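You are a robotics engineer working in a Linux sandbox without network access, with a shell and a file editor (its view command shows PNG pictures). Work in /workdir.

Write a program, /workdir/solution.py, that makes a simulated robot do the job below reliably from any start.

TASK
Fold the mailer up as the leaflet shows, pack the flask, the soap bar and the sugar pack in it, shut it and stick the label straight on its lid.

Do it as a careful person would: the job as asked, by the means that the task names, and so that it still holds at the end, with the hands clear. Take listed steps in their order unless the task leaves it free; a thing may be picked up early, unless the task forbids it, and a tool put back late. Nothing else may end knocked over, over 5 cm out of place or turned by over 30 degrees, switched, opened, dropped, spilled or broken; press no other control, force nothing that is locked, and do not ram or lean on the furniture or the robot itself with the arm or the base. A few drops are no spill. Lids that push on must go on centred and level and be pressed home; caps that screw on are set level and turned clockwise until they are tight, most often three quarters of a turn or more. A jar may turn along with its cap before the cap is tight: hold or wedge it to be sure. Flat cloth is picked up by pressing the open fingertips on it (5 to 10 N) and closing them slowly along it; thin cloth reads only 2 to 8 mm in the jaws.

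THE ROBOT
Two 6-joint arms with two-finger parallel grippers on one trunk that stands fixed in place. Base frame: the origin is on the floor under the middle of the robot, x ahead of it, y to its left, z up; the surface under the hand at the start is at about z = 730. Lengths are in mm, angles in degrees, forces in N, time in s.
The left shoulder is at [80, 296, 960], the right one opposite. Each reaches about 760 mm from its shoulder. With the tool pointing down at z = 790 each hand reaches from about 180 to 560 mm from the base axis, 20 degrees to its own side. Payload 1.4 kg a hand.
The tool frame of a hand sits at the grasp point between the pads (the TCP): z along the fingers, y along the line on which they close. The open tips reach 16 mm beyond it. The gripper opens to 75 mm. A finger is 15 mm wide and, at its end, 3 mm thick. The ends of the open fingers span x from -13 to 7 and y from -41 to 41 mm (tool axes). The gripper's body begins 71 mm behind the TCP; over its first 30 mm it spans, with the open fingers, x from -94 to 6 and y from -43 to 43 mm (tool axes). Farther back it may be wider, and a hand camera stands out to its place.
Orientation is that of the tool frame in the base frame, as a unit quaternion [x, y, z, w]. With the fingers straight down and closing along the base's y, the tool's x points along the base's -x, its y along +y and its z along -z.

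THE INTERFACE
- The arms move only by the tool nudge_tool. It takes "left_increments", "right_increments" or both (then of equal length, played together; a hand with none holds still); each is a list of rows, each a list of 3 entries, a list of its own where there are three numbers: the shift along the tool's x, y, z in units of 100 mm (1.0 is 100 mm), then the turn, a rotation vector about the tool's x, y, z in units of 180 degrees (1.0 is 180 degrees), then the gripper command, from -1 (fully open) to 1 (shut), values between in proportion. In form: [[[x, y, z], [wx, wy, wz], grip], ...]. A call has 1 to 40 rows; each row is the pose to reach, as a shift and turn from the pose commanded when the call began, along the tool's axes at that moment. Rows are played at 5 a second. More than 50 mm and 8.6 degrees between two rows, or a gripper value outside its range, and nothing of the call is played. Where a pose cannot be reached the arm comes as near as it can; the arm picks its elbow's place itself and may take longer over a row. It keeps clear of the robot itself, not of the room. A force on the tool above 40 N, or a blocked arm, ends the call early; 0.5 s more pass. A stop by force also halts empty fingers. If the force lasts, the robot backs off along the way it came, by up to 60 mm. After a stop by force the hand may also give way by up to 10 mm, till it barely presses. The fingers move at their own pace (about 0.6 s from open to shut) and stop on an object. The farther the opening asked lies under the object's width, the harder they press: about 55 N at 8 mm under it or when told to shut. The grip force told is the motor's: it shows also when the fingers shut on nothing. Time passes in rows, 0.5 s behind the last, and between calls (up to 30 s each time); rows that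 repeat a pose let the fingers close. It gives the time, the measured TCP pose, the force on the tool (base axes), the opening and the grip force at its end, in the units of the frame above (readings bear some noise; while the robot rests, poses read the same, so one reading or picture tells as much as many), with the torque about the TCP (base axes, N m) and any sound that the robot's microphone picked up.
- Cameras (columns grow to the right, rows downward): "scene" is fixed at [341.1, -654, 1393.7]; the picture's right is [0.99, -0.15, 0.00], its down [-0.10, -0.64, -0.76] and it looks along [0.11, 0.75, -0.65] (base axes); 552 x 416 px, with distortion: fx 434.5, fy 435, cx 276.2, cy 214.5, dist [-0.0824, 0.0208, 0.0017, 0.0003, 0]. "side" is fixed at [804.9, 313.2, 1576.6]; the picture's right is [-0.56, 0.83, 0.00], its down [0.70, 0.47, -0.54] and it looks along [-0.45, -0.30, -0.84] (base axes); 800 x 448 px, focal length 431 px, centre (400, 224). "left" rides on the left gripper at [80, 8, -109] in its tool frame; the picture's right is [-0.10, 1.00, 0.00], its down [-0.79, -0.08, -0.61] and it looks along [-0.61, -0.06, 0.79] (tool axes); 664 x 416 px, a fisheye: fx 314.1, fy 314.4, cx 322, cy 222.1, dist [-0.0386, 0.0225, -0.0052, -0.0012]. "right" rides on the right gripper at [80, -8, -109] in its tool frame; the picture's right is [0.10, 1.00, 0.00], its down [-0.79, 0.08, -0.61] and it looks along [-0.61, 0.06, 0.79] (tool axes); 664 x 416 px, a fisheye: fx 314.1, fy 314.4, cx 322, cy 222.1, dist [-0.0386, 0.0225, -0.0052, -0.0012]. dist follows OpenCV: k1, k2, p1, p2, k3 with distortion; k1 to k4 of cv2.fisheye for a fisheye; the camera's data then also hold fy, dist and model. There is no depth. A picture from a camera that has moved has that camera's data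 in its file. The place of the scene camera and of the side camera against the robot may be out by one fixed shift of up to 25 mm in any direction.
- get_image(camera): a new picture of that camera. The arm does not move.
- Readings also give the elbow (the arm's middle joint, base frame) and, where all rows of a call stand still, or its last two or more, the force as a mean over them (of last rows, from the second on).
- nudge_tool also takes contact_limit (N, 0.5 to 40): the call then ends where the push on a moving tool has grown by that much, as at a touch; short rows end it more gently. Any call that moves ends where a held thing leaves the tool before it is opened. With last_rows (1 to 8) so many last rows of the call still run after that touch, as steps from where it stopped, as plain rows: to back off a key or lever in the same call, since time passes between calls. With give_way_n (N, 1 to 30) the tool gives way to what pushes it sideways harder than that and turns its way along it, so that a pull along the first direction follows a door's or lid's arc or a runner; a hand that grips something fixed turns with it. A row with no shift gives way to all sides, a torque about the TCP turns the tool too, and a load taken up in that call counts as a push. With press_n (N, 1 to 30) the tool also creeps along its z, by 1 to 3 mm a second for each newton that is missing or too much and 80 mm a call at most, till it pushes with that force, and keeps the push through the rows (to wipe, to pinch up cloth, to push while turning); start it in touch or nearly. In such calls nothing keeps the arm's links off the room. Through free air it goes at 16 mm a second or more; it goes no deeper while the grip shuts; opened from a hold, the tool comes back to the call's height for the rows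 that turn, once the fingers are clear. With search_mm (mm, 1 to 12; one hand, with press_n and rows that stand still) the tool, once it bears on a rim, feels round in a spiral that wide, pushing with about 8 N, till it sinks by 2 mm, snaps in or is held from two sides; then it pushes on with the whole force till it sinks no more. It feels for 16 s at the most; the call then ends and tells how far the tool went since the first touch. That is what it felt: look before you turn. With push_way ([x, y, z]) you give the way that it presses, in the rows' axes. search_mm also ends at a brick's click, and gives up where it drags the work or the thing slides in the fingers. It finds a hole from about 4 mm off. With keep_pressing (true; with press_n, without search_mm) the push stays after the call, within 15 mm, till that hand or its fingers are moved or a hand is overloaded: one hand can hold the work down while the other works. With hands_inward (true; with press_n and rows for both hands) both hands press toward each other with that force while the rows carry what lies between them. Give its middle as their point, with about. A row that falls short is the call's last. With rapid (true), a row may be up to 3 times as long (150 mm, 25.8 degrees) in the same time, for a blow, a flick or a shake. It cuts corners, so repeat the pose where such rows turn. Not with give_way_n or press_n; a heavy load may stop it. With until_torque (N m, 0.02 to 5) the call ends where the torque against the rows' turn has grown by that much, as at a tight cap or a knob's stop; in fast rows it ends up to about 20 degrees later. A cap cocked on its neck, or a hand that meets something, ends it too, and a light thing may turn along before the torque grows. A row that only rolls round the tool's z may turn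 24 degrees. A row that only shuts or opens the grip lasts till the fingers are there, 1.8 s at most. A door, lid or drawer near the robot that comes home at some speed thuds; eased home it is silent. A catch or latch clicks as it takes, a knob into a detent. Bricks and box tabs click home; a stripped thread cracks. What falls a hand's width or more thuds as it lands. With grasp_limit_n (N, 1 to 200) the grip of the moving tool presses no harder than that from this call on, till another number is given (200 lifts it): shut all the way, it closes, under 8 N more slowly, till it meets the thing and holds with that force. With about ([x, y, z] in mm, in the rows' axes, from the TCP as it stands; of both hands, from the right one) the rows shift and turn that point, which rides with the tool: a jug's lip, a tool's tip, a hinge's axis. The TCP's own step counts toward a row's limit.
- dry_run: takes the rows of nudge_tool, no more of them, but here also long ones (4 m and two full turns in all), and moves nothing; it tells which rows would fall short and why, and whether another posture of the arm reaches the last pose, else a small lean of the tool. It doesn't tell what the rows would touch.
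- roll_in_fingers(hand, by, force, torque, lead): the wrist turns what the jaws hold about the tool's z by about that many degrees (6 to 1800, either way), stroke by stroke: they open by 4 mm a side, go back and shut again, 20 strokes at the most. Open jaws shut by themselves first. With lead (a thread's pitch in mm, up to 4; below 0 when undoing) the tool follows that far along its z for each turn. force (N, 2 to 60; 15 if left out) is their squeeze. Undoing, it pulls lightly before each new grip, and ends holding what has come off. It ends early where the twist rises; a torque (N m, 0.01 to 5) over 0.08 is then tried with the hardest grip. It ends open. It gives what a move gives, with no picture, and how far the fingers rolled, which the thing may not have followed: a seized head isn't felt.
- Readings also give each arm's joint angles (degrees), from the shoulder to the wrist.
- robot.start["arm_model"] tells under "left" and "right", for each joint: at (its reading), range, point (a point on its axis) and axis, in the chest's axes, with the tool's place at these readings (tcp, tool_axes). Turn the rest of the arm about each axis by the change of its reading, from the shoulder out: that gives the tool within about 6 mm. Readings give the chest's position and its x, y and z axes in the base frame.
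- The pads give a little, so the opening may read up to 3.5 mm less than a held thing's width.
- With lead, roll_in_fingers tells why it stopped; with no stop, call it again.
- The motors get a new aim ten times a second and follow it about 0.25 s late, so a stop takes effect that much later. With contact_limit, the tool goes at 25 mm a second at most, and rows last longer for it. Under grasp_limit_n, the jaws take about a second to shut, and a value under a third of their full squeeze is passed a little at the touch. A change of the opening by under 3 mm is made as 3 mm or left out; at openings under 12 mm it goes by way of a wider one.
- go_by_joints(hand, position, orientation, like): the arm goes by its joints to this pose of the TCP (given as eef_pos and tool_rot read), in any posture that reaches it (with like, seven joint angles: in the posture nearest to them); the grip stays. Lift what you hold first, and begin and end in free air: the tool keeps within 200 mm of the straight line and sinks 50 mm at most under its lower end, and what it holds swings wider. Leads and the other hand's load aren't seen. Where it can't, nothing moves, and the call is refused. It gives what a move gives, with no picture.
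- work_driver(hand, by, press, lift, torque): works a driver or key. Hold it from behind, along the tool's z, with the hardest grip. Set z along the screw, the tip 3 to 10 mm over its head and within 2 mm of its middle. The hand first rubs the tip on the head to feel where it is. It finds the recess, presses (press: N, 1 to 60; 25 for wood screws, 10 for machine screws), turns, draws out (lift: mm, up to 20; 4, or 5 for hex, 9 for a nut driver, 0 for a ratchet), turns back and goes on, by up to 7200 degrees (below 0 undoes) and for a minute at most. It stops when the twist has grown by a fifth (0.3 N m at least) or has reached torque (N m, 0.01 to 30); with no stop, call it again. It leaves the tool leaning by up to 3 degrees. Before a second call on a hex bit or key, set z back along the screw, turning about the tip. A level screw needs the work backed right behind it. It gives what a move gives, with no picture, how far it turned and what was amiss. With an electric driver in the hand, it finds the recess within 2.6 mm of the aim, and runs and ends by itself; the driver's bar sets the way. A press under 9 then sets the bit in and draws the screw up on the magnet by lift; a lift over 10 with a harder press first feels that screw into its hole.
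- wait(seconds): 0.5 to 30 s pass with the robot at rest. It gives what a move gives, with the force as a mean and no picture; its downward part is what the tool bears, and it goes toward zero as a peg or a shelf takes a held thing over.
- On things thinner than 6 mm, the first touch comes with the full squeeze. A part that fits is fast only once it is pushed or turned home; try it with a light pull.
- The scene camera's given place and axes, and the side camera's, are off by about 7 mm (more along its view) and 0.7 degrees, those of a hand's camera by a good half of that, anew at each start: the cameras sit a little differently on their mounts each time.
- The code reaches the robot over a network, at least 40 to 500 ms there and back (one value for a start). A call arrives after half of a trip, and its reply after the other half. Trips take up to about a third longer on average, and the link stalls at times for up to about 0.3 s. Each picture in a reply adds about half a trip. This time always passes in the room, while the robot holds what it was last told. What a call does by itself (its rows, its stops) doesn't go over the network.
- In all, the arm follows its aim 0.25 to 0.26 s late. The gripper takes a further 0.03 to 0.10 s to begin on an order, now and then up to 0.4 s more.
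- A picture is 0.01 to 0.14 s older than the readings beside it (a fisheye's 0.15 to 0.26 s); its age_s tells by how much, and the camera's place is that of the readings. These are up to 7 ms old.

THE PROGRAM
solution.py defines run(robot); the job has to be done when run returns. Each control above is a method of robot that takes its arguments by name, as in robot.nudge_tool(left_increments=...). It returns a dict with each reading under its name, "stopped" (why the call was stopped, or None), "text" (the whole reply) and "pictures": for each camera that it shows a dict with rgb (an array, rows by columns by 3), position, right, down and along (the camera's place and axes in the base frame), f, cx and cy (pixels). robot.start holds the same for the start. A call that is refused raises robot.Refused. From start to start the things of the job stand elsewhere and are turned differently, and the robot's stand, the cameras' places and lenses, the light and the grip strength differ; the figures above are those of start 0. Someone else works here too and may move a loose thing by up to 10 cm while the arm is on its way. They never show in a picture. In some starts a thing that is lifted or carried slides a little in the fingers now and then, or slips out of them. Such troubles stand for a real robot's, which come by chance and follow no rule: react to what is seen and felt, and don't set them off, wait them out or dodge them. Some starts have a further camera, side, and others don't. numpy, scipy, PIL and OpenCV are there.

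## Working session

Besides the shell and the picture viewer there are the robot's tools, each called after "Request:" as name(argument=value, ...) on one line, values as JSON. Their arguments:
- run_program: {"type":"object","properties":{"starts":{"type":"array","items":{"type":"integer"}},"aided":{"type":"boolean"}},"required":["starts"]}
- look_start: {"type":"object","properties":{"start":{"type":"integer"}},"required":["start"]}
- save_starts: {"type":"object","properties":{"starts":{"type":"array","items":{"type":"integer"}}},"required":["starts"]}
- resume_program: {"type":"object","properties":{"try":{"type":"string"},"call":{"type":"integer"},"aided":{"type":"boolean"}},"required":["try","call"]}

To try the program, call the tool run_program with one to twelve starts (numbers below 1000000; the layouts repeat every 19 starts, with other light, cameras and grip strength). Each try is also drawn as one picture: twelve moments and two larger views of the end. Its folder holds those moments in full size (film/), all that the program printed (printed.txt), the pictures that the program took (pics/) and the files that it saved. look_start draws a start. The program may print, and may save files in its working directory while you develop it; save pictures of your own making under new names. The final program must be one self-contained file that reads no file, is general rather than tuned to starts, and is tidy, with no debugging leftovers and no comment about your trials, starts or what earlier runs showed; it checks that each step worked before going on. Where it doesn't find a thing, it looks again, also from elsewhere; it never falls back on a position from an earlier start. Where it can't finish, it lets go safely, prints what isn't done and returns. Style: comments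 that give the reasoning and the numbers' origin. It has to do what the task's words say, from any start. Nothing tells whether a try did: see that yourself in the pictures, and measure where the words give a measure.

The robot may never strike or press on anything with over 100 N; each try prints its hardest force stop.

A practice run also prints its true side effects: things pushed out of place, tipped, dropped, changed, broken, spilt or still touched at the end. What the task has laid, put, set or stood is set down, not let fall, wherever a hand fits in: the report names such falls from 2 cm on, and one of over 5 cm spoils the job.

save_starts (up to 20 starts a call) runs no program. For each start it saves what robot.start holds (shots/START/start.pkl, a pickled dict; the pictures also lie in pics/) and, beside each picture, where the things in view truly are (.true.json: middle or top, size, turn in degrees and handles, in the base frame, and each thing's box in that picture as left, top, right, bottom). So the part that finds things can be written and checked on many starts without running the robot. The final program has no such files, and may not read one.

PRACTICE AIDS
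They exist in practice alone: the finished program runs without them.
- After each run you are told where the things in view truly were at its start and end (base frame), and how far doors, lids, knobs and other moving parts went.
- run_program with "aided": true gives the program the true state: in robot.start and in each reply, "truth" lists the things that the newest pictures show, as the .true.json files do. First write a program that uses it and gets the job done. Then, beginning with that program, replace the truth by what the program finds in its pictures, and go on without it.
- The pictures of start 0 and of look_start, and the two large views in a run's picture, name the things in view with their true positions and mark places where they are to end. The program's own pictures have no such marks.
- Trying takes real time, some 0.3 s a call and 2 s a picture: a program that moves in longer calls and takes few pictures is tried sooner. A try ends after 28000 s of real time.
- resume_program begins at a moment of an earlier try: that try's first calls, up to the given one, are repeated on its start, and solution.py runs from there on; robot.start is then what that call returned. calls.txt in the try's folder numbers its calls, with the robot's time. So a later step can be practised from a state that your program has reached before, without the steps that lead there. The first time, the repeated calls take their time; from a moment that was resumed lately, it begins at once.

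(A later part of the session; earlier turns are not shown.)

```bash
cd /workdir && cat src/track.py src/bot.py src/dev.py exp/common.py
```

```text
# ---------------------------------------------------------------- following the mailer in pictures

def profiles(image, uv, normals, offsets):
    """Image values along a line through each pixel."""
    grid = (uv[:, None] + normals[:, None] * offsets[None, :, None]).astype(np.float32)
    return cv2.remap(image, grid[..., 0], grid[..., 1], cv2.INTER_LINEAR, borderMode=cv2.BORDER_REPLICATE)


CARD_COLOUR = np.array([190, 161, 117], np.float32)      # lit card, after white balance


def balance(picture, pts):
    """White-balance a picture on the card, which is expected at most of these points."""
    uv, ok = picture.project(pts)
    colours = cv2.blur(picture.rgb, (3, 3))[uv[ok, 1].astype(int), uv[ok, 0].astype(int)] + 1.0
    warmth = np.log(colours[:, 0] / colours[:, 2])
    # Whatever the cast, card is this warm; table and hands are 0.4 colder than the card.
    colours = colours[(warmth > 0.2) & (warmth < 0.75) & (colours[:, 1] > 50)]
    gains = np.ones(3)
    if len(colours) > 20:
        colours = colours[colours[:, 1] >= np.median(colours[:, 1])]
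        gains = CARD_COLOUR / np.median(colours, 0)
    picture.colour = picture.rgb * gains.astype(np.float32)


class Tracker:
    """A Kalman filter over the arms' errors, the fixed cameras' errors and the mailer's state."""

    def __init__(self, arms):
        self.arms = arms
        spreads = {'left': ARM_SPREAD, 'right': ARM_SPREAD,
                   'scene': [14, 14, 16, 0.7, 0.7, 0.7], 'side': [14, 14, 16, 0.7, 0.7, 0.7],
                   'mailer': [30, 30, 0.01, 0.01, 0.01, 6] + [0.01] * len(CREASES)}
        ends = np.cumsum([len(s) for s in spreads.values()])
        self.block = {name: np.arange(end - len(s), end) for (name, s), end in zip(spreads.items(), ends)}
        self.x = np.zeros(ends[-1])
        self.P = np.diag(np.concatenate(list(spreads.values())) ** 2)

    @staticmethod
    def unpack(y):
        M = pose([y[0], y[1], TABLE + y[2]], rot('z', y[5]) @ from_rotvec(np.radians([y[3], y[4], 0])))
        return M, dict(zip(CREASES, y[6:]))

    @property
    def M(self):
        return self.unpack(self.x[self.block['mailer']])[0]

    @property
    def angles(self):
        return self.unpack(self.x[self.block['mailer']])[1]

    def expect(self, index, value, spread):
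        """Forget what was known of one number of the state."""
        self.P[index, :] = self.P[:, index] = 0
        self.P[index, index] = spread ** 2
        self.x[index] = value

    def camera(self, name, picture):
        """The camera's expected pose, and how it changes with the state."""
        block = self.block[name]
        H = np.zeros((6, len(self.x)))
        if name in HANDS:
            def place(errors):
                return self.arms[name].camera(picture.q, picture.way, errors)
        else:
            def place(errors):
                return picture.given @ twist(errors)
        C = place(self.x[block])
        for i, step in zip(block, np.eye(len(block)) * 0.01):
            H[:, i] = untwist(inv(C) @ place(self.x[block] + step)) / 0.01
        return C, H

    def edge_points(self, y, C, chosen, height):
        """Border points in the camera's frame; y holds the camera's correction and the mailer's state."""
        poses = np.array(list(panel_poses(*self.unpack(y[6:])).values()))
        T = (inv(C @ twist(y[:6])) @ poses)[EDGE_PANEL[chosen]]
        return np.einsum('nij,nj->ni', T[:, :3], np.c_[EDGE_AT[chosen], height, np.ones(len(chosen))])

    def outline(self, y, C, picture):
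        """The border points that should stand against something other than card."""
        poses = panel_poses(*self.unpack(y[6:]))
        T = np.array(list(poses.values()))[EDGE_PANEL]
        camera = C @ twist(y[:6])
        eye = camera[:3, 3]
        above = np.einsum('ni,ni->n', eye - T[:, :3, 3], T[:, :3, 2]) > CARD / 2
        height = np.where(above, CARD, 0)
        pts = np.einsum('nij,nj->ni', T[:, :3], np.c_[EDGE_AT, height, np.ones(len(T))])
        out = np.einsum('nij,nj->ni', T[:, :3, :2], EDGE_OUT)
        uv, ok = picture.project(pts, camera)
        along = unit(picture.project(pts + np.cross(out, T[:, :3, 2]), camera)[0] - uv)
        normal = np.c_[along[:, 1], -along[:, 0]]
        normal *= np.sign(np.einsum('ni,ni->n', picture.project(pts + out, camera)[0] - uv, normal))[:, None]
        reach = np.linalg.norm(pts - eye, axis=1)
        ok &= first_hit(poses, eye, pts - out * 0.5)[0] > reach - 6
        ok &= first_hit(poses, eye, eye + picture.rays(uv + 2.5 * normal) @ camera[:3, :3].T)[1] < 0
        chosen = np.flatnonzero(ok)
        return chosen, height[chosen], uv[chosen], normal[chosen]

    @staticmethod
    def find_edges(picture, uv, normal, reach):
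        """Offsets (px) along the normals to the nearest strong step from card to something else."""
        limit = np.ceil(reach.max()) + 3
        s = np.arange(-limit, limit + 0.1, 0.5)
        colour = profiles(picture.colour, uv, normal, s)
        red, green, blue = np.moveaxis(colour, -1, 0)
        warmth = (red - blue) / (red + blue + 20)
        drop = -2 * gaussian_filter1d(red - 1.1 * blue, 1.5, axis=1, order=1)
        good = (np.roll(warmth, 5, 1) > 0.16) & (np.roll(warmth, -4, 1) < 0.14) & (np.abs(s) <= reach[:, None])
        good &= (np.roll(green, -6, 1) > 62) | (reach[:, None] < 4)
        score = np.where(good, drop, 0) * np.exp(-0.5 * (s / reach[:, None]) ** 2)
        k = np.clip(score.argmax(1), 1, len(s) - 2)
        i = np.arange(len(k))
        a, b, c = drop[i, k - 1], drop[i, k], drop[i, k + 1]
        return s[k] + 0.5 * np.clip(0.5 * (a - c) / np.minimum(a - 2 * b + c, -1e-6), -1, 1), score[i, k] > 3

    def observe(self, name, picture):
        """Fit the model to one picture and take the result into the state. Returns the points that fit."""
        C, H = self.camera(name, picture)
        picture.T = C
        T = np.array(list(panel_poses(self.M, self.angles).values()))[EDGE_PANEL]
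        balance(picture, np.einsum('nij,nj->ni', T[:, :3, :2], EDGE_AT - 20 * EDGE_OUT) + T[:, :3, 3])
        mailer = self.block['mailer']
        H = np.vstack([H, np.eye(len(self.x))[mailer]])
        y0 = np.r_[np.zeros(6), self.x[mailer]]
        prior = H @ self.P @ H.T
        if name in HANDS:
            prior[:6, :6] += np.diag([0.4] * 3 + [0.1] * 3) ** 2      # what the arm model leaves over
        firmness = np.linalg.inv(prior)
        y, spread = y0.copy(), prior
        for shrink in (1, 0.6, 0.35, 0.2, 0.1, 0.05, 0.02, 0, 0):
            chosen, height, uv, normal = self.outline(y, C, picture)
            if len(chosen) < 10:
                return 0
            J = np.array([np.einsum('ni,ni->n', picture.pixels(self.edge_points(y + d, C, chosen, height))[0] - uv, normal)
                          for d in np.eye(len(y)) * 0.01]).T / 0.01
            doubt = np.sqrt(np.einsum('ni,ij,nj->n', J, prior, J))
            reach = np.clip(2 * shrink * np.minimum(doubt, 22), 2, 44)
            offset, found = self.find_edges(picture, uv, normal, reach)
            step = np.zeros(len(y))
            for _ in range(6):
                # Neighbouring points share their errors, so each counts as if it were 1 px uncertain.
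                weight = found / (1 + ((offset - J @ step) / (reach / 4)) ** 2) / (reach / 2) ** 2
                spread = np.linalg.inv(J.T @ (J * weight[:, None]) + firmness)
                step = spread @ (J.T @ (weight * offset) - firmness @ (y - y0))
            y = y + step
        fitting = int(np.sum(found & (np.abs(offset - J @ step) < 1)))
        picture.T = C @ twist(y[:6])
        picture.fit = (fitting, len(chosen), (y - y0) @ firmness @ (y - y0), y[:6])
        if fitting < 0.3 * len(chosen):
            return 0
        gain = self.P @ H.T @ firmness
        self.x += gain @ (y - y0)
        self.P -= gain @ (prior - spread) @ gain.T
        self.P = (self.P + self.P.T) / 2
        for hand in HANDS:
            self.arms[hand].errors = self.x[self.block[hand]]
        return fitting


# ---------------------------------------------------------------- moving

class Bot:
    """Moves the hands along true poses, making up for the arms' errors and friction."""

    def __init__(self, robot):
        self.robot = robot
        self.arms = {hand: Arm(robot.start, hand) for hand in HANDS}
        self.tracker = Tracker(self.arms)
        self.cameras = list(robot.start['pictures'])
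        self.read(robot.start)

    def read(self, reply):
        self.reply = reply
        for arm in self.arms.values():
            arm.take_reading(reply)

    def anchor(self, hand, T):
        """Go to a pose by the joints: after this the robot's command is known exactly."""
        arm = self.arms[hand]
        q = arm.solve(T, arm.q)[0]
        told = arm.read_pose(q)
        self.robot.go_by_joints(hand=hand, position=told[:3, 3].tolist(),
                                orientation=Rotation.from_matrix(told[:3, :3]).as_quat().tolist())
        arm.told = arm.goal = q
        self.read(self.robot.wait(seconds=0.5))

    def picture(self, name, data=None):
        picture = Picture(data or self.robot.get_image(camera=name)['pictures'][name])
        if name in HANDS:
            picture.q, picture.way = self.arms[name].q, self.arms[name].way
        picture.T = self.tracker.camera(name, picture)[0]
        return picture

    def look(self, name):
        picture = self.picture(name)
        picture.fitting = self.tracker.observe(name, picture)
        return picture

    def send(self, commands, openings, **options):
        """Play rows of commanded joint angles; returns False if the robot stopped them early."""
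        tables = {hand: np.c_[[self.arms[hand].told, *commands[hand]], [self.arms[hand].opening, *openings[hand]]] for hand in commands}
        poses = [[self.arms[hand].read_pose(row[:6]) for row in table] for hand, table in tables.items()]
        lengths = np.max([[np.divide(gap(A, B), (45, 7.5)) for A, B in zip(p, p[1:])] for p in poses], (0, 2))
        at = np.concatenate([i + np.arange(1, n + 1) / n for i, n in enumerate(lengths.astype(int) + 1)])
        tables = {hand: np.array([np.interp(at, np.arange(len(table)), c) for c in table.T]).T for hand, table in tables.items()}
        commands, openings = {hand: t[:, :6] for hand, t in tables.items()}, {hand: t[:, 6].tolist() for hand, t in tables.items()}
        count = len(at)
        for first in range(0, count, 40):
            rows = {}
            for hand, joints in commands.items():
                arm = self.arms[hand]
                back = inv(arm.read_pose(arm.told))
                rows[hand + '_increments'] = []
                for q, opening in zip(joints[first:first + 40], openings[hand][first:first + 40]):
                    step = untwist(back @ arm.read_pose(q))
                    rows[hand + '_increments'].append([(step[:3] / 100).tolist(), (step[3:] / 180).tolist(), 1 - opening / 37.5])
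                    arm.told, arm.opening = q, opening
            self.read(self.robot.nudge_tool(**rows, **options))
            if self.reply['stopped'] or 'out of reach' in self.reply['text']:
                return False
        return True

    def lead(self, arm, joints):
        """Commands that run ahead of these joint angles by each joint's friction lag."""
        commands, reached = [], arm.q
        for q in joints:
            way = np.clip((q - reached) / 0.15, -1, 1)
            commands.append(q + way * np.where(way > 0, arm.lag[1], arm.lag[0]))
            reached = np.where(np.abs(way) == 1, q, reached)
        return commands

    def move(self, paths, openings=None, pushes=None, speed=25, hold=2, **options):
        """Lead each hand through its poses, all in step; speed is in mm per row (5 rows a second).
        A hand's opening is one value, set at once, or a list with a value for each pose."""
        legs = len(next(iter(paths.values())))
        paths = {hand: [self.arms[hand].true_pose(self.arms[hand].goal, 0)] + list(path) for hand, path in paths.items()}
        stops = {}
        for hand in paths:
            value = (openings or {}).get(hand, self.arms[hand].opening)
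            stops[hand] = [value] * (legs + 1) if np.isscalar(value) else [self.arms[hand].opening, *value]
        joints = {hand: [] for hand in paths}
        widths = {hand: [] for hand in paths}
        for leg in range(legs):
            gaps = np.array([gap(path[leg], path[leg + 1]) for path in paths.values()]).max(0)
            jaws = max(abs(stop[leg + 1] - stop[leg]) for stop in stops.values())
            count = max(int(max(max(gaps[0], jaws) / speed, gaps[1] / min(5, speed / 2))) + 1, 4 if pushes and legs == 1 else 1)
            for hand, path in paths.items():
                arm = self.arms[hand]
                for t in np.arange(1, count + 1) / count:
                    T = between(path[leg], path[leg + 1], t)
                    q, miss = arm.solve(T, joints[hand][-1] if joints[hand] else arm.goal)
                    if miss > 3:
                        raise Failure(f'the {hand} hand cannot reach {T[:3, 3].round()} {q.round()}')
                    joints[hand].append(q)
                    widths[hand].append(float((1 - t) * stops[hand][leg] + t * stops[hand][leg + 1]))
        commands = {}
        for hand, qs in joints.items():
            arm = self.arms[hand]
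            before = getattr(arm, 'push', np.zeros(3))
            arm.push = np.array((pushes or {}).get(hand, before), float)
            forces = np.linspace(before, arm.push, len(qs) + 1)[1:]
            commands[hand] = [c + arm.give(q, f) for c, q, f in zip(self.lead(arm, qs), qs, forces)]
            commands[hand] += commands[hand][-1:] * hold
            widths[hand] += widths[hand][-1:] * hold
            arm.goal = qs[-1]
        return self.send(commands, widths, **options)

    def go(self, hand, *path, opening=None, push=None, **options):
        return self.move({hand: path}, {} if opening is None else {hand: opening},
                         {} if push is None else {hand: push}, **options)

import pickle, json, time, base64, zlib, traceback
np.set_printoptions(precision=2, suppress=True, linewidth=200)
class Dev:
    """development wrapper: logs all calls"""
    def __init__(s, robot):
        s.r = robot; s.start = robot.start; s.Refused = robot.Refused; s.n = N0; s.txt = open('log.txt', 'w'); s.bot = None; s.strict = True
        s.log = [('start', {}, robot.start, {})]; s.truth = {}; s.note(robot.start)
    def note(s, r):
        s.fresh = []
        for t in r.get('truth') or []:
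            s.truth[t['name']] = t; s.fresh.append(t['name'])
    def say(s, *a):
        print(f'[{s.n}]', *a, file=s.txt); s.txt.flush()
    def angles(s):
        m = s.truth.get('mailer', {})
        return f"M{m.get('centre')} {m.get('yaw')} t{m.get('tilt')} " + ' '.join(f"{''.join(w[0] for w in n.split()[1:])}={s.truth[n]['now']:.1f}" for n in sorted(s.fresh) if abs(s.truth[n].get('now', 0)) > 0.25)
    def __getattr__(s, name):
        f = getattr(s.r, name)
        def call(**kw):
            r = f(**kw); s.n += 1; s.note(r)
            ex = {}
            if s.bot: ex = {h: dict(told=a.told.copy(), goal=a.goal.copy(), q=a.q.copy(), way=a.way.copy()) for h, a in s.bot.arms.items()}; ex['x'] = s.bot.tracker.x.copy()
            s.log.append((name, kw, r, ex))
            odd = [l for l in r['text'].split('\n') if not l.startswith(('time', 'left_', 'right_', 'chest', 'taken')) and 'joints allow' not in l]
            if odd or r['stopped']: s.say('ODD', r['stopped'], odd)
            if s.strict and name != 'dry_run' and 'out of reach' in r['text']: raise RuntimeError('guard')
            return r
        return call
    def state(s):
        b = s.bot
        def plain(o):
            if type(o).__module__ == Bot.__module__ and not isinstance(o, (Dev, Picture)):
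                return ('OBJ', type(o).__name__, {k: plain(v) for k, v in o.__dict__.items() if k not in ('robot', 'reply', 'bot') and not (isinstance(o, Tracker) and k == 'arms')})
            if isinstance(o, dict): return {k: plain(v) for k, v in o.items()}
            if isinstance(o, (Picture, Dev)): return None
            return o
        return pickle.dumps((s.n, plain(b)))
    def mark(s, name):
        open(f'mark_{name}.pkl', 'wb').write(s.state()); s.say('MARK', name)
    def restore(s):
        def build(o):
            if isinstance(o, tuple) and len(o) == 3 and isinstance(o[0], str) and o[0] == 'OBJ':
                x = object.__new__(globals()[o[1]]); x.__dict__.update({k: build(v) for k, v in o[2].items()}); return x
            if isinstance(o, dict): return {k: build(v) for k, v in o.items()}
            return o
        b = build(pickle.loads(zlib.decompress(base64.b64decode(STATE)))[1]); b.tracker.arms = b.arms; b.robot = s; s.bot = b; b.reply = s.start
        return b
    def save(s):
        pickle.dump(s.log, open('log.pkl', 'wb'))

def run(robot):
    d = Dev(robot)
    try:
        experiment(d)
    except Exception:
        t = [l[:150] for l in traceback.format_exc().split("\n") if l.strip(" ~^")]; d.say("\n".join(t[3:5] + t[-3:]))
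    finally:
        d.save()
        if d.bot: d.mark('end')

def ori(yaw, pitch=0, side=0, roll=0):
    return rot('z', yaw) @ rot('y', -pitch) @ rot('x', side) @ rot('z', roll) @ DOWN

def report(d, b, h):
    a = b.arms[h]
    d.say(h, 'err', (a.true_pose()[:3,3]-a.true_pose(a.goal,0)[:3,3]).round(1), 'lag', a.told-a.q, 'F', a.force)

def looker(d, b):
    tr = b.tracker
    def look(c, data=None):
        p = b.picture(c, data); tr.observe(c, p); f = getattr(p, 'fit', (0,0,0,np.zeros(6)))
        d.say('look', c, f[0], f[1], round(float(f[2]),1), f[3], tr.x[tr.block['mailer'][[0,1,5]]]); return p
    return look

def calibrate(d, b):
    tr = b.tracker; look = looker(d, b)
    m = d.truth['mailer']; tr.x[tr.block['mailer'][[0,1,5]]] = [*m['centre'][:2], m['yaw']]
    for c in ('scene', 'side', 'right', 'left'): look(c, d.start['pictures'][c])
    b.anchor('left', pose([300, 400, 960], ori(0)))
    b.anchor('right', pose([300, -200, 940], ori(0)))
    for h, sg in (('right', -1), ('left', 1)):
        for p, o in (([330,sg*80,900],(0,0,0)), ([420,sg*20,830],(10,15,50)), ([300,sg*20,830],(-10,-15,-50)), ([440,sg*120,820],(25,0,0)), ([330,sg*-30,800],(-10,0,0)), ([350,sg*100,850],(0,25,sg*80))):
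            az = np.degrees(np.arctan2(p[1]-sg*300, p[0]-60))
            b.go(h, pose(p, ori(az, *o))); look(h)
        b.go(h, pose([300, sg*200, 950], ori(0)), pose([300, sg*380, 950], ori(0)))
    look('scene'); look('side')

TIP = np.array([0, 0, 16.0])
def axes(z, x):
    z = unit(z); x = unit(np.asarray(x, float) - np.dot(x, z) * z)
    return np.c_[x, np.cross(z, x), z]
def hand_at(M, p, R, point=TIP):
    return M @ pose(p, R) @ pose(-np.asarray(point, float))
def where(b, h, M, point=TIP):
    return apply(inv(M) @ b.arms[h].true_pose(), point).round(1)
def watch(b, h, M, eye, target, up=(0, 0, 1)):
    """put the hand's camera at eye looking at target (mailer frame)"""
    z = unit(np.subtract(target, eye)); x = unit(np.cross(z, up)); y = np.cross(z, x)
    return M @ pose(eye, np.c_[-x, -y, z]) @ inv(b.arms[h].lens)
def rows_to(b, h, poses, opening):
    a = b.arms[h]; back = inv(a.read_pose(a.told)); out = []
    for T in poses:
        s = untwist(back @ T); out.append([(s[:3] / 100).tolist(), (s[3:] / 180).tolist(), 1 - opening / 37.5])
    return out
```

```bash
cd /workdir && cat exp/p9.py exp/p7.py exp/p8.py exp/p2.py; cat tools/build.py tools/mock.py tools/pics.py tools/lib.py; ls start0/pics runs
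```

```text
def experiment(d):
    b = d.restore(); tr = b.tracker; M = tr.M; look = looker(d, b); L = b.arms['left']
    import re
    if 'MOCK' not in globals():
        for y, z, o in ((-50, 900, (90, 0)), (-50, 860, (90, 0)), (-50, 800, (90, 0)), (-50, 750, (90, 0)), (-50, 700, (90, 0)), (-50, 650, (90, 0)), (-50, 600, (90, 0)), (100, 750, (90, 0)), (-50, 750, (90, 30)), (-50, 750, (90, 0, 25)), (-50, 750, (90, 0, -25)), (-50, 750, (45, 0))):
            d.say(y, z, o); d.dry_run(right_increments=rows_to(b, 'right', [pose([330, y, z], ori(*o)), pose([100, y, z], ori(*o))], 75))
    def st(tag, h, pt, pic=False):
        A = b.arms[h]; b.picture(h); a = d.angles()
        if pic: b.picture('scene')
        d.say(tag, A.width, A.squeeze, where(b, h, M, [0, pt * A.width / 2, 16]), where(b, h, M, [0, -pt * A.width / 2, 16]), A.force, a)
    def prise(h, edge, out, xdir, tops):
        """edge: point on the free edge, out: outward direction"""
        A = b.arms[h]; out = np.array([*out, 0.]); edge = np.array([*edge, 0.]); R = axes([0, 0, -1], [*xdir, 0]); s = -np.sign(R[:, 1] @ out)
        ax = np.cross(out, [0, 0, 1.])
        def T(a, o, back, Z): return hand_at(M, edge - out * back + [0, 0, Z], from_rotvec(ax * np.radians(a)) @ R, [0, s * o / 2, 16])
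        b.go(h, T(0, 75, 69, 60), opening=75); b.go(h, T(-2, 75, 69, 15), T(-2, 75, 69, 3), speed=6)
        A.contact = [0, s * 37.5, 16]
        b.go(h, T(-2.5, 75, 69, 3), push=[0, 0, -8]); st('down', h, s)
        b.go(h, T(-2.5, 68, 69, 3), opening=0, grasp_limit_n=4, hold=6); st('shut', h, s)
        w = A.width if A.width > 40 else 68
        for a in tops:
            b.go(h, T(a, w, 69, 3), speed=6); st(a, h, s, a == tops[-1])
        b.go(h, T(a, 75, 69, 3), opening=75, push=[0, 0, 0], hold=3); b.go(h, T(a / 2, 75, 69, 80)); st('free', h, s, 1)
    b.go('left', pose([330, 250, 900], ori(-20, 0)))
    prise('left', (-236.8, 0), (-1, 0), (0, -1), (5, 15, 30, 45))
    prise('left', (-50, -123), (0, -1), (-1, 0), (5, 15, 30))
    prise('left', (-156.5, 86), (-1, 0), (0, -1), (5, 15, 30, 45))
def experiment(d):
    b = d.restore(); tr = b.tracker; M = tr.M; look = looker(d, b); L = b.arms['left']
    RH = M[:3,:3].T @ ori(60, 25)
    b.go('right', pose([330, -200, 900], ori(30, 0)), hand_at(M, [50, 0, 30], RH), opening=0)
    b.go('right', hand_at(M, [50, 0, 8], RH), hand_at(M, [50, 0, 4], RH), speed=5); b.go('right', hand_at(M, [50, 0, 4], RH), push=[0, 0, -20], hold=4)
    R = axes([0, 0, -1], [0, -1, 0]); sgn = -np.sign(R[0, 1])
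    def T(lean, X, Z, o=75): return hand_at(M, [X, 0, Z], rot('y', -lean) @ R, [0, sgn * o / 2, 16])
    def st(tag, pic=False):
        b.picture('left'); a = d.angles()
        if pic: b.picture('scene')
        d.say(tag, where(b, 'left', M, [0, sgn * L.width / 2, 16]), L.force, a)
    b.go('left', T(8, -255, 40))
    def arc(t, r=66): return T(8 - 0.6 * t, -170 - r * np.cos(np.radians(t)), r * np.sin(np.radians(t)))
    def F(t, f=4): return M[:3, :3] @ (f * np.array([np.cos(np.radians(t)), 0, -np.sin(np.radians(t))]) + 1.0 * (t > 0) * np.array([np.sin(np.radians(t)), 0, np.cos(np.radians(t))]))
    b.go('left', T(8, -248, 8), T(8, -248, -1), speed=6)
    b.go('left', T(8, -236, -1), speed=4); b.go('left', T(8, -236, -1), push=F(0) + [0, 0, -1]); st('in')
    d.mark('in')
    for t in (8, 16, 25, 35, 45, 55, 65):
        b.go('left', arc(t), speed=4, push=F(t)); st(t, t > 40)
    b.go('left', arc(65), push=[0, 0, 0]); b.go('left', arc(65, 110)); st('free', 1)
    d.wait(seconds=10); st('later')
    d.mark('free')
def experiment(d):
    b = d.restore(); tr = b.tracker; M = tr.M; look = looker(d, b); L = b.arms['left']
    RH = M[:3,:3].T @ ori(60, 25)
    R = axes([0, 0, -1], [0, -1, 0]); sgn = -np.sign(R[0, 1])
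    def T(lean, X, Z, o=75): return hand_at(M, [X, 0, Z], rot('y', -lean) @ R, [0, sgn * o / 2, 16])
    def st(tag, pic=False):
        b.picture('left'); a = d.angles()
        if pic: b.picture('scene')
        d.say(tag, L.width, where(b, 'left', M, [0, sgn * L.width / 2, 16]), L.force, a)
    lean = 55
    b.go('left', T(lean, -265, 50), T(lean, -255, 15)); b.go('left', T(lean, -250, 0), speed=6)
    b.go('left', T(lean, -230, 0), speed=5); st('in')
    b.go('left', T(lean, -215, 25), speed=5); st('in')
    b.go('left', T(lean, -156, 12), speed=8); st('under', 1)
    def arc(t, o, r=53): return T(90 - t, -103.3 - r * np.cos(np.radians(t)) - 1.5 * np.sin(np.radians(t)), 1.5 + r * np.sin(np.radians(t)) - 1.5 * np.cos(np.radians(t)), o)
    b.go('left', arc(40, 75), speed=8); st('40')
    now = 40
    for top in (45, 65, 90, 130):
        b.go('left', arc(now, 14), opening=[14], speed=8); b.go('left', arc(now, 3), opening=0, grasp_limit_n=40, hold=5); st('pinched', 1)
        if top == 130:
            b.go('right', hand_at(M, [50, 0, 4], RH), push=[0, 0, 0]); b.go('right', hand_at(M, [60, 0, 40], RH), hand_at(M, [260, 0, 150], RH))
        b.go('left', *[arc(t, 3) for t in np.arange(now, top + 1, 5)], speed=10); st((top, 'held'), 1)
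        b.go('left', arc(top, 3), opening=75, hold=4)
        b.go('left', arc(max(top - 15, 35), 3, 80), arc(max(top - 40, 25), 3, 160)); st((top, 'free'), 1)
        if top == 130: break
        a = d.truth['mailer left outer wall']['now']; now = max(5 * round(a / 5), 40)
        b.go('left', arc(max(a, 25), 40, 160), arc(max(a, 25), 55, 53), arc(now, 75), speed=10)
    d.wait(seconds=20); st('later')
def experiment(d):
    b = d.restore(); tr = b.tracker; M = tr.M; look = looker(d, b); L = b.arms['left']
    R = axes([0, 0, -1], [-1, 0, 0])
    sgn = np.sign(R[1, 1])
    def T(a, o, Y=-54, Z=3): return hand_at(M, [-50, Y, Z], rot('x', -a) @ R, [0, sgn * o / 2, 16])
    b.go('right', pose([330, -330, 900], ori(30, 0)), watch(b, 'right', M, [320, -70, 130], [0, -70, 0]))
    b.go('left', hand_at(M, [-60, 0, 120], R), T(-4, 75, Z=25), opening=75)
    b.go('left', T(-4, 75, Z=10), speed=8); b.go('left', T(-4, 75, Z=-5), speed=8)
    def st(tag):
        b.picture('left'); b.picture('right')
        d.say(tag, L.width, L.squeeze, where(b, 'left', M, [0, sgn * L.width / 2, 16]), where(b, 'left', M, [0, -sgn * L.width / 2, 16]), L.force, d.angles())
    st('down'); d.mark('down')
    for a, o in ((-4, 69), (-4, 64), (2, 61), (8, 58), (14, 55), (20, 52)):
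        b.go('left', T(a, o, Z=-5), opening=[o], hold=3, speed=4)
        st((a, o))
import sys,glob,pickle,base64,zlib
parts=open('/workdir/src/ORDER').read().split()
s=''.join(open(f'/workdir/src/{n}.py').read() for n in parts)
s+='\nN0 = 0\nSTATE = None\n'
if len(sys.argv)>2:
    f=glob.glob(f'/workdir/runs/{int(sys.argv[2]):03d}_*/mark_{sys.argv[3]}.pkl')[0]; raw=open(f,'rb').read()
    n=pickle.loads(raw)[0]; print('resume',f.split('/')[-2],'call',n)
    s+=f'N0 = {n}\nSTATE = {base64.b64encode(zlib.compress(raw))!r}\n'
s+=open('/workdir/src/dev.py').read()+open('/workdir/exp/common.py').read()+open(f'/workdir/exp/{sys.argv[1]}.py').read()
compile(s,'solution.py','exec'); open('/workdir/solution.py','w').write(s)
"""kinematic dry run of solution.py: prints reach failures"""
import os,sys,pickle,glob,numpy as np
os.makedirs('/tmp/mock',exist_ok=True); os.chdir('/tmp/mock')
g={'__name__':'sol'}; exec(compile(open('/workdir/solution.py').read(),'solution.py','exec'),g)
st=pickle.load(open(f'/workdir/shots/{sys.argv[1] if len(sys.argv)>1 else 12}/start.pkl','rb'))
st['truth']=[t for f in glob.glob(f'/workdir/shots/{sys.argv[1] if len(sys.argv)>1 else 12}/pics/*.true.json') for t in __import__('json').load(open(f))['things']]
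class R:
    start=st; Refused=Exception
    def reply(s):
        r={k:v for k,v in st.items() if k not in('pictures','arm_model')}; r['text']=''
        for h,a in s.d.bot.arms.items():
            r[h+'_joint angles']=np.insert(a.goal,2,0); r[h+'_grip_width']=a.opening
        return r
    def nudge_tool(s,**k):
        for h in('left','right'):
            rows=k.get(h+'_increments')
            if rows:
                v=np.array([[0]*6]+[np.r_[np.array(r[0])*100,np.array(r[1])*180] for r in rows])
                m=np.max([g['gap'](g['twist'](a),g['twist'](b)) for a,b in zip(v,v[1:])],0)
                if m[0]>50 or m[1]>8.6: print('ROW TOO LONG',m)
        return s.reply()
    def wait(s,**k): return s.reply()
    def go_by_joints(s,**k): return s.reply()
    def get_image(s,camera): return dict(text='',stopped=None,pictures={camera:st['pictures'][camera]})
g['Tracker'].observe=lambda s,n,p,*a,**k:(setattr(p,'fit',(999,999,0,np.zeros(6))),999)[1]
g['MOCK']=True
r=R(); d=g['Dev'](r); r.d=d
try: g['experiment'](d); print('mock ok, calls',d.n-g['N0'])
except Exception:
    import traceback; t=traceback.format_exc().split('\n'); print('\n'.join([l for l in t if '~' not in l and '^' not in l][-8:]))
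import sys; sys.path.insert(0,'/workdir/tools')
from lib import *
"""pics.py RUN CAM [ncol] [scale] [sel] [crop]: sheet of a run's pictures"""
run=int(sys.argv[1]); cams=sys.argv[2].split(','); n=int(sys.argv[3]) if len(sys.argv)>3 else 3; sc=float(sys.argv[4]) if len(sys.argv)>4 else 0.6
L=log(run); n0=int(open(glob.glob(f'/workdir/runs/{run:03d}_*/solution.py')[0]).read().split('\nN0 = ')[-1].split('\n')[0])
ims=[]
for i,(name,kw,r,ex) in enumerate(L):
    if name=='get_image' and kw['camera'] in cams:
        im=np.ascontiguousarray(r['pictures'][kw['camera']]['rgb'])
        if kw['camera'] in HANDS: im=np.ascontiguousarray(im[::-1,::-1])
        if len(sys.argv)>6:
            x0,y0,x1,y1=eval(sys.argv[6]); im=im[y0:y1,x0:x1]
        im=cv2.resize(im,None,fx=sc,fy=sc,interpolation=cv2.INTER_AREA if sc<1 else cv2.INTER_CUBIC)
        cv2.putText(im,f'{len(ims)}:{n0+i}',(3,14),0,0.5,(255,255,0),1); ims.append(im)
if len(sys.argv)>5 and sys.argv[5]!=':':
    s=sys.argv[5]; ims=eval(f'ims[{s}]') if ':' in s else [ims[int(k)] for k in s.split(',')]
save(sheet(ims,n)); print(len(ims))
import pickle,sys,json,glob,os
import numpy as np
np.set_printoptions(precision=2,suppress=True,linewidth=170)
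def _load(*names):
    for n in names: exec(compile(open(f'/workdir/src/{n}.py').read(),f'/workdir/src/{n}.py','exec'),globals())
_load(*open('/workdir/src/ORDER').read().split())
def log(run):
    return pickle.load(open(glob.glob(f'/workdir/runs/{run:03d}_*/log.pkl')[0],'rb'))
def save(im,name='a'): cv2.imwrite(f'/workdir/v/{name}.png',np.ascontiguousarray(im[...,::-1] if im.ndim==3 else im))
def sheet(ims,n):
    h=max(i.shape[0] for i in ims); w=max(i.shape[1] for i in ims)
    ims=[np.pad(i,((0,h-i.shape[0]),(0,w-i.shape[1]),(0,0))) for i in ims]
    ims+=[ims[0]*0]*(-len(ims)%n)
    return np.vstack([np.hstack(ims[i:i+n]) for i in range(0,len(ims),n)])
def bot_from(run,mark):
    def build(o):
        if isinstance(o,tuple) and len(o)==3 and isinstance(o[0],str) and o[0]=='OBJ':
            x=object.__new__(globals()[o[1]]); x.__dict__.update({k:build(v) for k,v in o[2].items()}); return x
        if isinstance(o,dict): return {k:build(v) for k,v in o.items()}
        return o
    b=build(pickle.load(open(glob.glob(f'/workdir/runs/{run:03d}_*/mark_{mark}.pkl')[0],'rb'))[1]); b.tracker.arms=b.arms; return b
def set_state(b,ex):
    b.tracker.x=ex['x'].copy()
    for h in HANDS:
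        a=b.arms[h]; a.q=ex[h]['q']; a.way=ex[h]['way']; a.errors=ex['x'][b.tracker.block[h]]
runs:
002_start0
003_start0
004_start0
005_start12
006_start12
007_start12
008_start12
009_start12
010_start12
011_start12
012_start12
013_start12
014_start12
015_start12
016_start12
017_start12
018_start12
019_start12
020_start12
021_start12
022_start12
023_start12
024_start12

start0/pics:
000_left.json
000_left.png
000_right.json
000_right.png
000_scene.json
000_scene.png
000_side.json
000_side.png
```

View /workdir/start0/pics/000_scene.png

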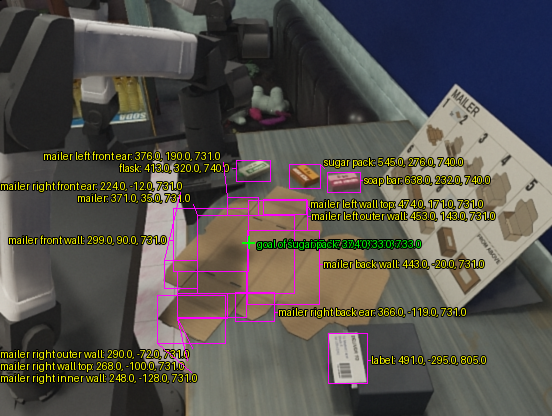

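View /workdir/start0/pics/000_side.png

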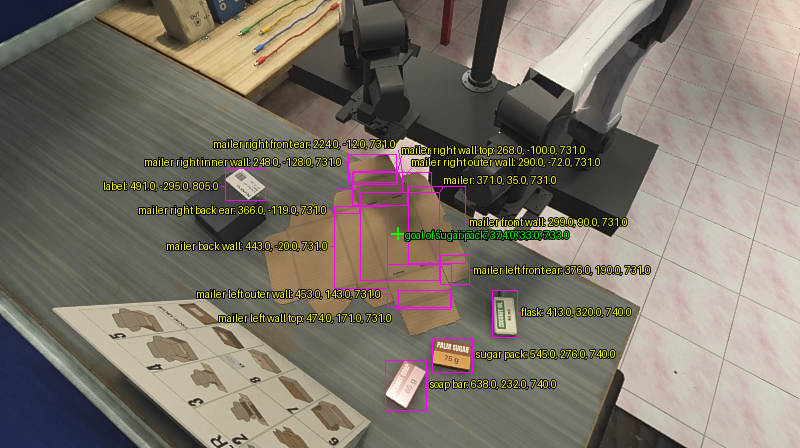

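```bash
cd /workdir && sed -i 's/(0, -1), (5, 15, 30, 45))$/(0, -1), (5, 15, 30))/' exp/p9.py && tail -4 exp/p9.py && python3 tools/build.py p9 7 cal && python3 tools/mock.py
```

```text
    b.go('left', pose([330, 250, 900], ori(-20, 0)))
    prise('left', (-236.8, 0), (-1, 0), (0, -1), (5, 15, 30))
    prise('left', (-50, -123), (0, -1), (-1, 0), (5, 15, 30))
    prise('left', (-156.5, 86), (-1, 0), (0, -1), (5, 15, 30))
resume 007_start12 call 32
mock ok, calls 52
```

Request:
resume_program(try="007_start12", call=32, aided=true)

```text
start 12: the program ran to its end; ended at 180 s after 64 calls; force stops 0; side effects: none; picture: runs/025_start12/film.png
truly, at the start (base frame, mm): mailer middle [333.0, 29.0, 731.0], turned -96.0 degrees; flask middle [311.0, 352.0, 740.0], turned 73.0 degrees; mailer inside top [337.0, 28.0, 733.0], turned -96.0 degrees; soap bar middle [614.0, 364.0, 740.0], turned 105.0 degrees; sugar pack middle [465.0, 290.0, 740.0], turned -25.0 degrees; label middle [519.0, -341.0, 805.0], turned -88.0 degrees; mailer left inner wall middle [355.0, 231.0, 731.0], turned to 0.0 degrees (shut 90.0, open 0.0); mailer right front ear middle [231.0, -87.0, 731.0], turned to -0.0 degrees (shut 90.0, open 0.0); mailer right outer wall middle [318.0, -106.0, 731.0], turned to -0.0 degrees (shut 90.0, open 0.0); mailer front wall middle [243.0, 38.0, 731.0], turned to 0.0 degrees (shut 90.0, open 0.0); mailer left wall top middle [351.0, 197.0, 731.0], turned to 0.0 degrees (shut 90.0, open 0.0); mailer right wall top middle [315.0, -140.0, 731.0], turned to 0.0 degrees (shut 90.0, open 0.0); mailer right inner wall middle [311.0, -174.0, 731.0], turned to 0.0 degrees (shut 90.0, open 0.0); mailer left outer wall middle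 [347.0, 163.0, 731.0], turned to -0.0 degrees (shut 90.0, open 0.0); mailer right back ear middle [408.0, -106.0, 731.0], turned to 0.0 degrees (shut 90.0, open 0.0); mailer back wall middle [423.0, 19.0, 731.0], turned to -0.0 degrees (shut 90.0, open 0.0)
truly, at the end (base frame, mm): mailer middle [333.0, 22.0, 732.0], turned -96.0 degrees; flask middle [311.0, 352.0, 740.0], turned 73.0 degrees; mailer inside top [337.0, 22.0, 733.0], turned -96.0 degrees; soap bar middle [614.0, 364.0, 740.0], turned 105.0 degrees; sugar pack middle [465.0, 290.0, 740.0], turned -25.0 degrees; label middle [519.0, -341.0, 805.0], turned -88.0 degrees; mailer left back ear middle [435.0, 138.0, 733.0], turned to 2.2 degrees (shut 90.0, open 0.0); mailer left outer wall middle [348.0, 156.0, 732.0], turned to 0.0 degrees (shut 90.0, open 0.0); mailer left lid wing middle [524.0, 117.0, 732.0], turned to 0.1 degrees (shut 90.0, open 0.0); mailer left wall top middle [351.0, 191.0, 732.0], turned to -0.2 degrees (shut 90.0, open 0.0); mailer left inner wall middle [355.0, 225.0, 736.0], turned to 8.3 degrees (shut 90.0, open 0.0); mailer back wall middle [423.0, 12.0, 732.0], turned to -0.0 degrees (shut 90.0, open 0.0); mailer lid middle [511.0, 3.0, 732.0], turned to 0.0 degrees (shut 90.0, open 0.0); mailer left front ear middle [258.0, 157.0, 732.0], turned to 0.0 degrees (shut 90.0, open 0.0); mailer front wall middle [243.0, 32.0, 732.0], turned to 0.0 degrees (shut 90.0, open 0.0); mailer tuck flap middle [596.0, -7.0, 732.0], turned to 0.0 degrees (shut 90.0, open 0.0)
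truly, parts that move: mailer left inner wall turns from 90 (shut) to 0 (open) degrees: 0 at the start, 0 to 25.9 on the way, 8.3 at the end; mailer right front ear turns from 90 (shut) to 0 (open) degrees: -0 at the start, -0 to -0 on the way, 0 at the end; mailer right outer wall turns from 90 (shut) to 0 (open) degrees: -0 at the start, -0 to -0 on the way, 0 at the end; mailer front wall turns from 90 (shut) to 0 (open) degrees: 0 at the start, 0 to 7.6 on the way, 0 at the end; mailer left wall top turns from 90 (shut) to 0 (open) degrees: 0 at the start, -0.2 to 7.3 on the way, -0.2 at the end; mailer right wall top turns from 90 (shut) to 0 (open) degrees: 0 at the start, 0 to 0 on the way, 0 at the end; mailer right inner wall turns from 90 (shut) to 0 (open) degrees: 0 at the start, 0 to 0 on the way, 0 at the end; mailer left outer wall turns from 90 (shut) to 0 (open) degrees: -0 at the start, -0 to -0 on the way, 0 at the end
```

```bash
cd /workdir && cut -c1-260 runs/025_start12/log.txt; python3 tools/pics.py 25 scene 3 1.5 : 120,120,400,400
```

```text
[32] -50 900 (90, 0)
[33] ODD None ['every row is in reach']
[33] -50 860 (90, 0)
[34] ODD None ["right hand would fall short: row 2 (row 2: the arm would meet the robot's body; short by 106.0 mm and 0.0 degrees; no clear posture reaches the last pose from here)"]
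[34] -50 800 (90, 0)
[35] ODD None ["right hand would fall short: row 2 (row 2: the arm would meet the robot's body; short by 126.0 mm and 0.0 degrees; no clear posture reaches the last pose from here)"]
[35] -50 750 (90, 0)
[36] ODD None ["right hand would fall short: row 2 (row 2: the arm would meet the robot's body; short by 126.0 mm and 0.0 degrees; no clear posture reaches the last pose from here)"]
[36] -50 700 (90, 0)
[37] ODD None ["right hand would fall short: row 2 (row 2: the arm would meet the robot's body; short by 91.0 mm and 0.0 degrees; no clear posture reaches the last pose from here)"]
[37] -50 650 (90, 0)
[38] ODD None ["right hand would fall short: row 2 (row 2: the arm would meet the robot's body; short by 106.0 mm and 0.0 degrees; no clear posture reaches the last pose from here)"]
[38] -50 600 (90, 0)
[39] ODD None ["right hand would fall short: row 2 (row 2: the arm would meet the robot's body; short by 111.0 mm and 0.0 degrees; no clear posture reaches the last pose from here)"]
[39] 100 750 (90, 0)
[40] ODD None ["right hand would fall short: row 2 (row 2: the arm would meet the robot's body; short by 126.0 mm and 0.0 degrees; no clear posture reaches the last pose from here)"]
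[40] -50 750 (90, 30)
[41] ODD None ["right hand would fall short: row 2 (row 2: the arm would meet the robot's body; short by 126.0 mm and 0.0 degrees; no clear posture reaches the last pose from here)"]
[41] -50 750 (90, 0, 25)
[42] ODD None ["right hand would fall short: row 2 (row 2: the arm would meet the robot's body; short by 99.0 mm and 0.0 degrees; no clear posture reaches the last pose from here)"]
[42] -50 750 (90, 0, -25)
[43] ODD None ["right hand would fall short: row 2 (row 2: the arm would meet the robot's body; short by 145.0 mm and 0.0 degrees; no clear posture reaches the last pose from here)"]
[43] -50 750 (45, 0)
[44] ODD None ["right hand would fall short: row 2 (row 2: the arm would meet the robot's body; short by 131.0 mm and 0.0 degrees; no clear posture reaches the last pose from here)"]
[49] down 74.9 0.1 [-168.2    0.6    2. ] [-243.1    0.7   -0.1] [ 2.8 -1.5  4.2] M[333.0, 29.0, 732.0] -96.0 t0 
[51] shut 62.1 3.1 [-173.7    0.3    1.7] [-235.7    0.2   -0.1] [-2.3  2.5  4.4] M[333.0, 29.0, 732.0] -96.0 t0 liw=0.5
[53] 5 58.9 4.1 [-174.5    0.7    1.9] [-233.     0.9    8.3] [-5.3  3.5  8.5] M[333.0, 27.0, 732.0] -96.0 t0 liw=7.7 lwt=0.6
[55] 15 58.6 3.3 [-174.1    0.8    3.4] [-230.4    0.9   19.6] [-4.6  3.7  9.1] M[333.0, 27.0, 732.0] -96.0 t0 liw=12.9 lwt=5.3
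[58] 30 55.7 8.3 [-174.     0.9    5.3] [-221.8    1.2   33.9] [-4.2  6.   9.7] M[333.0, 27.0, 732.0] -96.0 t0 liw=25.9 lwt=7.3
[62] free 74.9 0.0 [-168.3    1.6   83.4] [-240.6    1.5  102.7] [-1.7 -0.1 -3.8] M[333.0, 26.0, 732.0] -96.0 t0 liw=8.3
[66] down 74.9 0.2 [-53.  -56.4   1.7] [ -52.7 -131.3   -0.6] [ 4.2 -1.8  4.4] M[333.0, 26.0, 732.0] -96.0 t0 liw=8.3
[68] shut 65.6 4.8 [-52.9 -58.2   1.6] [ -52.6 -123.8   -0.8] [-4.1  3.8  8.5] M[332.0, 26.0, 732.0] -96.0 t0 liw=8.3
[70] 5 65.6 3.4 [-53.1 -57.3   2.4] [ -52.8 -122.6    8.7] [-5.4  3.8  8.7] M[332.0, 26.0, 731.0] -96.0 t0 fw=7.6 liw=8.3
[72] 15 42.9 0.0 [-51.9 -61.7   2.8] [ -51.9 -103.2   13.7] [-4.   3.9  8.1] M[329.0, 26.0, 732.0] -96.0 t0 liw=8.3
[75] 30 0.0 43.0 [-46.8 -74.    3.7] [-46.8 -74.    3.7] [-5.3  4.8  4.2] M[325.0, 25.0, 732.0] -95.0 t0 liw=8.3
[79] free 74.6 0.1 [-48.7 -52.6  83. ] [ -48.9 -124.8  101.9] [ 4.1 -4.1 -0.4] M[332.0, 25.0, 732.0] -96.0 t0 liw=8.3
[83] down 74.6 0.3 [-87.5  87.    2.7] [-162.1   87.     0.4] [ 1.2 -1.3  6.5] M[332.0, 25.0, 732.0] -96.0 t0 liw=8.3
[85] shut 65.6 2.7 [-89.9  86.8   2.4] [-155.5   86.8    0. ] [-7.8  3.7  9.5] M[333.0, 28.0, 732.0] -96.0 t0 liw=8.3
[87] 5 62.4 4.7 [-91.4  86.8   2.5] [-153.6   87.     8.1] [-7.4  4.6 10.3] M[333.0, 27.0, 732.0] -96.0 t0 lbe=8.4 liw=8.3
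[89] 15 51.2 0.1 [-94.2  87.4   2.7] [-143.6   87.1   16.1] [-7.3  5.6  7.7] M[333.0, 27.0, 732.0] -96.0 t0 lbe=2.5 liw=8.3
[92] 30 0.0 18.2 [-107.6   87.2    4. ] [-107.6   87.2    4. ] [-5.9  4.1  5.1] M[334.0, 30.0, 732.0] -96.0 t0 lbe=0.3 liw=8.3
[96] free 74.9 0.0 [-86.3  84.8  81.6] [-158.7   84.9  101. ] [ 8.1 -4.1 -0.8] M[333.0, 22.0, 732.0] -96.0 t0 lbe=2.2 liw=8.3
[96] MARK end
6
```

View /workdir/v/a.png

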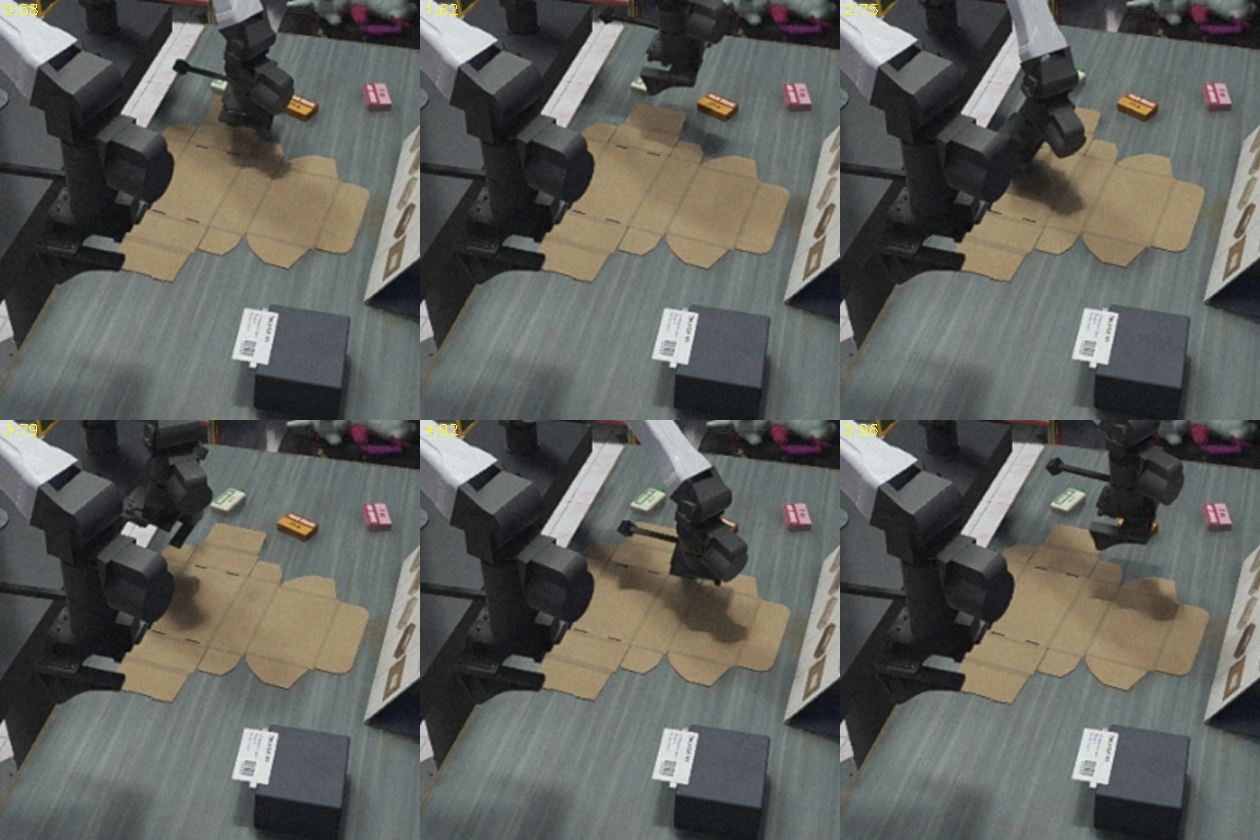

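```bash
cd /workdir
cat >> exp/common.py <<'EOF'
def lean(az, deg):
    """tool z for a hand whose fingers point towards azimuth az (mailer frame), deg off vertical"""
    return rot('z', az) @ rot('y', -deg) @ [0, 0, -1.]
def hold(b, h, M, p, R, via=None, force=15):
    b.go(h, *(via or []), hand_at(M, [*p, 90], R), hand_at(M, [*p, 25], R), opening=0)
    b.go(h, hand_at(M, [*p, 8], R), hand_at(M, [*p, 4], R), speed=5); b.go(h, hand_at(M, [*p, 4], R), push=[0, 0, -force], hold=4)
def unhold(b, h, M, p, R):
    b.go(h, hand_at(M, [*p, 4], R), push=[0, 0, 0]); b.go(h, hand_at(M, [*p, 100], R))
def cs(t): return np.cos(np.radians(t)), np.sin(np.radians(t))
EOF
cat > exp/p10.py <<'EOF'
def experiment(d):
    b = d.restore(); tr = b.tracker; M = tr.M; look = looker(d, b); L = b.arms['left']
    RH = axes(lean(180, 35), [1, 0, 0])
    hold(b, 'right', M, (75, 35), RH, [pose([330, -300, 900], ori(60, 10))])
    R = axes([0, 0, -1], [-1, 0, 0]); sgn = -np.sign(R[1, 1])
    def T(ln, Y, Z, o=75): return hand_at(M, [-75, Y, Z], rot('x', ln) @ R, [0, sgn * o / 2, 16])
    def st(tag, pic=False):
        b.picture('left'); a = d.angles()
        if pic: b.picture('scene')
        d.say(tag, where(b, 'left', M, [0, sgn * L.width / 2, 16]), L.force, a)
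    def arc(t, r, ln=8, o=75): c, s = cs(t); return T(ln, -59 - r * c, r * s, o)
    def F(t, f=4): c, s = cs(t); return M[:3, :3] @ (f * np.array([0, c, -s]) + 0.03 * t * np.array([0, s, c]))
    b.go('left', pose([330, 250, 900], ori(-20, 0)), T(8, -131, 50), opening=75)
    b.go('left', T(8, -131, 8), T(8, -131, -1), speed=6)
    b.go('left', T(8, -122.5, -1), speed=4); b.go('left', T(8, -122.5, -1), push=F(0) + [0, 0, -1]); st('in')
    for t in (8, 16, 25, 35, 45):
        b.go('left', arc(t, 63.5, 8 - 0.4 * t), speed=4, push=F(t)); st(t)
    b.go('left', arc(45, 63.5, -10), push=[0, 0, 0]); b.go('left', arc(30, 80, 0)); st('free', 1)
    b.go('left', T(8, -131, 4), speed=8)
    def edge(t): c, s = cs(t); return T(8, -59 - 64 * c, 64 * s - 13)
    b.go('left', *[edge(t) for t in range(20, 91, 10)], speed=8); st('90', 1)
    def face(t, o): c, s = cs(t); return T(0, -59 - 50 * c - 1.5 * s, 1.5 + 50 * s - 1.5 * c, o)
    b.go('left', *[face(t, 40) for t in range(100, 131, 10)], speed=8, opening=[40] * 4); st('130', 1)
    d.mark('130')
    for t in (145, 160, 170, 180):
        b.go('left', face(t, 40), speed=6, push=[0, 0, -(t - 100) / 15]); st(t, t == 180)
    b.go('left', face(170, 40), push=[0, 0, 0])
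    b.go('left', *[face(t, 40) for t in range(160, 69, -15)], speed=8); b.go('left', T(0, -85, 90, 40)); st('free', 1)
    d.wait(seconds=10); st('later'); d.mark('stand')
    for t in (70, 50, 25):
        c, s = cs(t)
        b.go('left', T(0, -20, 90, 0), T(0, -20, 50, 0), opening=0)
        b.go('left', *[T(0, -59 - 50 * cs(u)[0] + 3, 4 + 50 * cs(u)[1], 0) for u in np.linspace(95, t, 5)], speed=8); st(('back', t))
        b.go('left', T(0, -40, 60, 0), T(0, -20, 90, 0), speed=10); st('free')
EOF
python3 tools/build.py p10 7 cal && python3 tools/mock.py
```

```text
resume 007_start12 call 32
mock ok, calls 60
```

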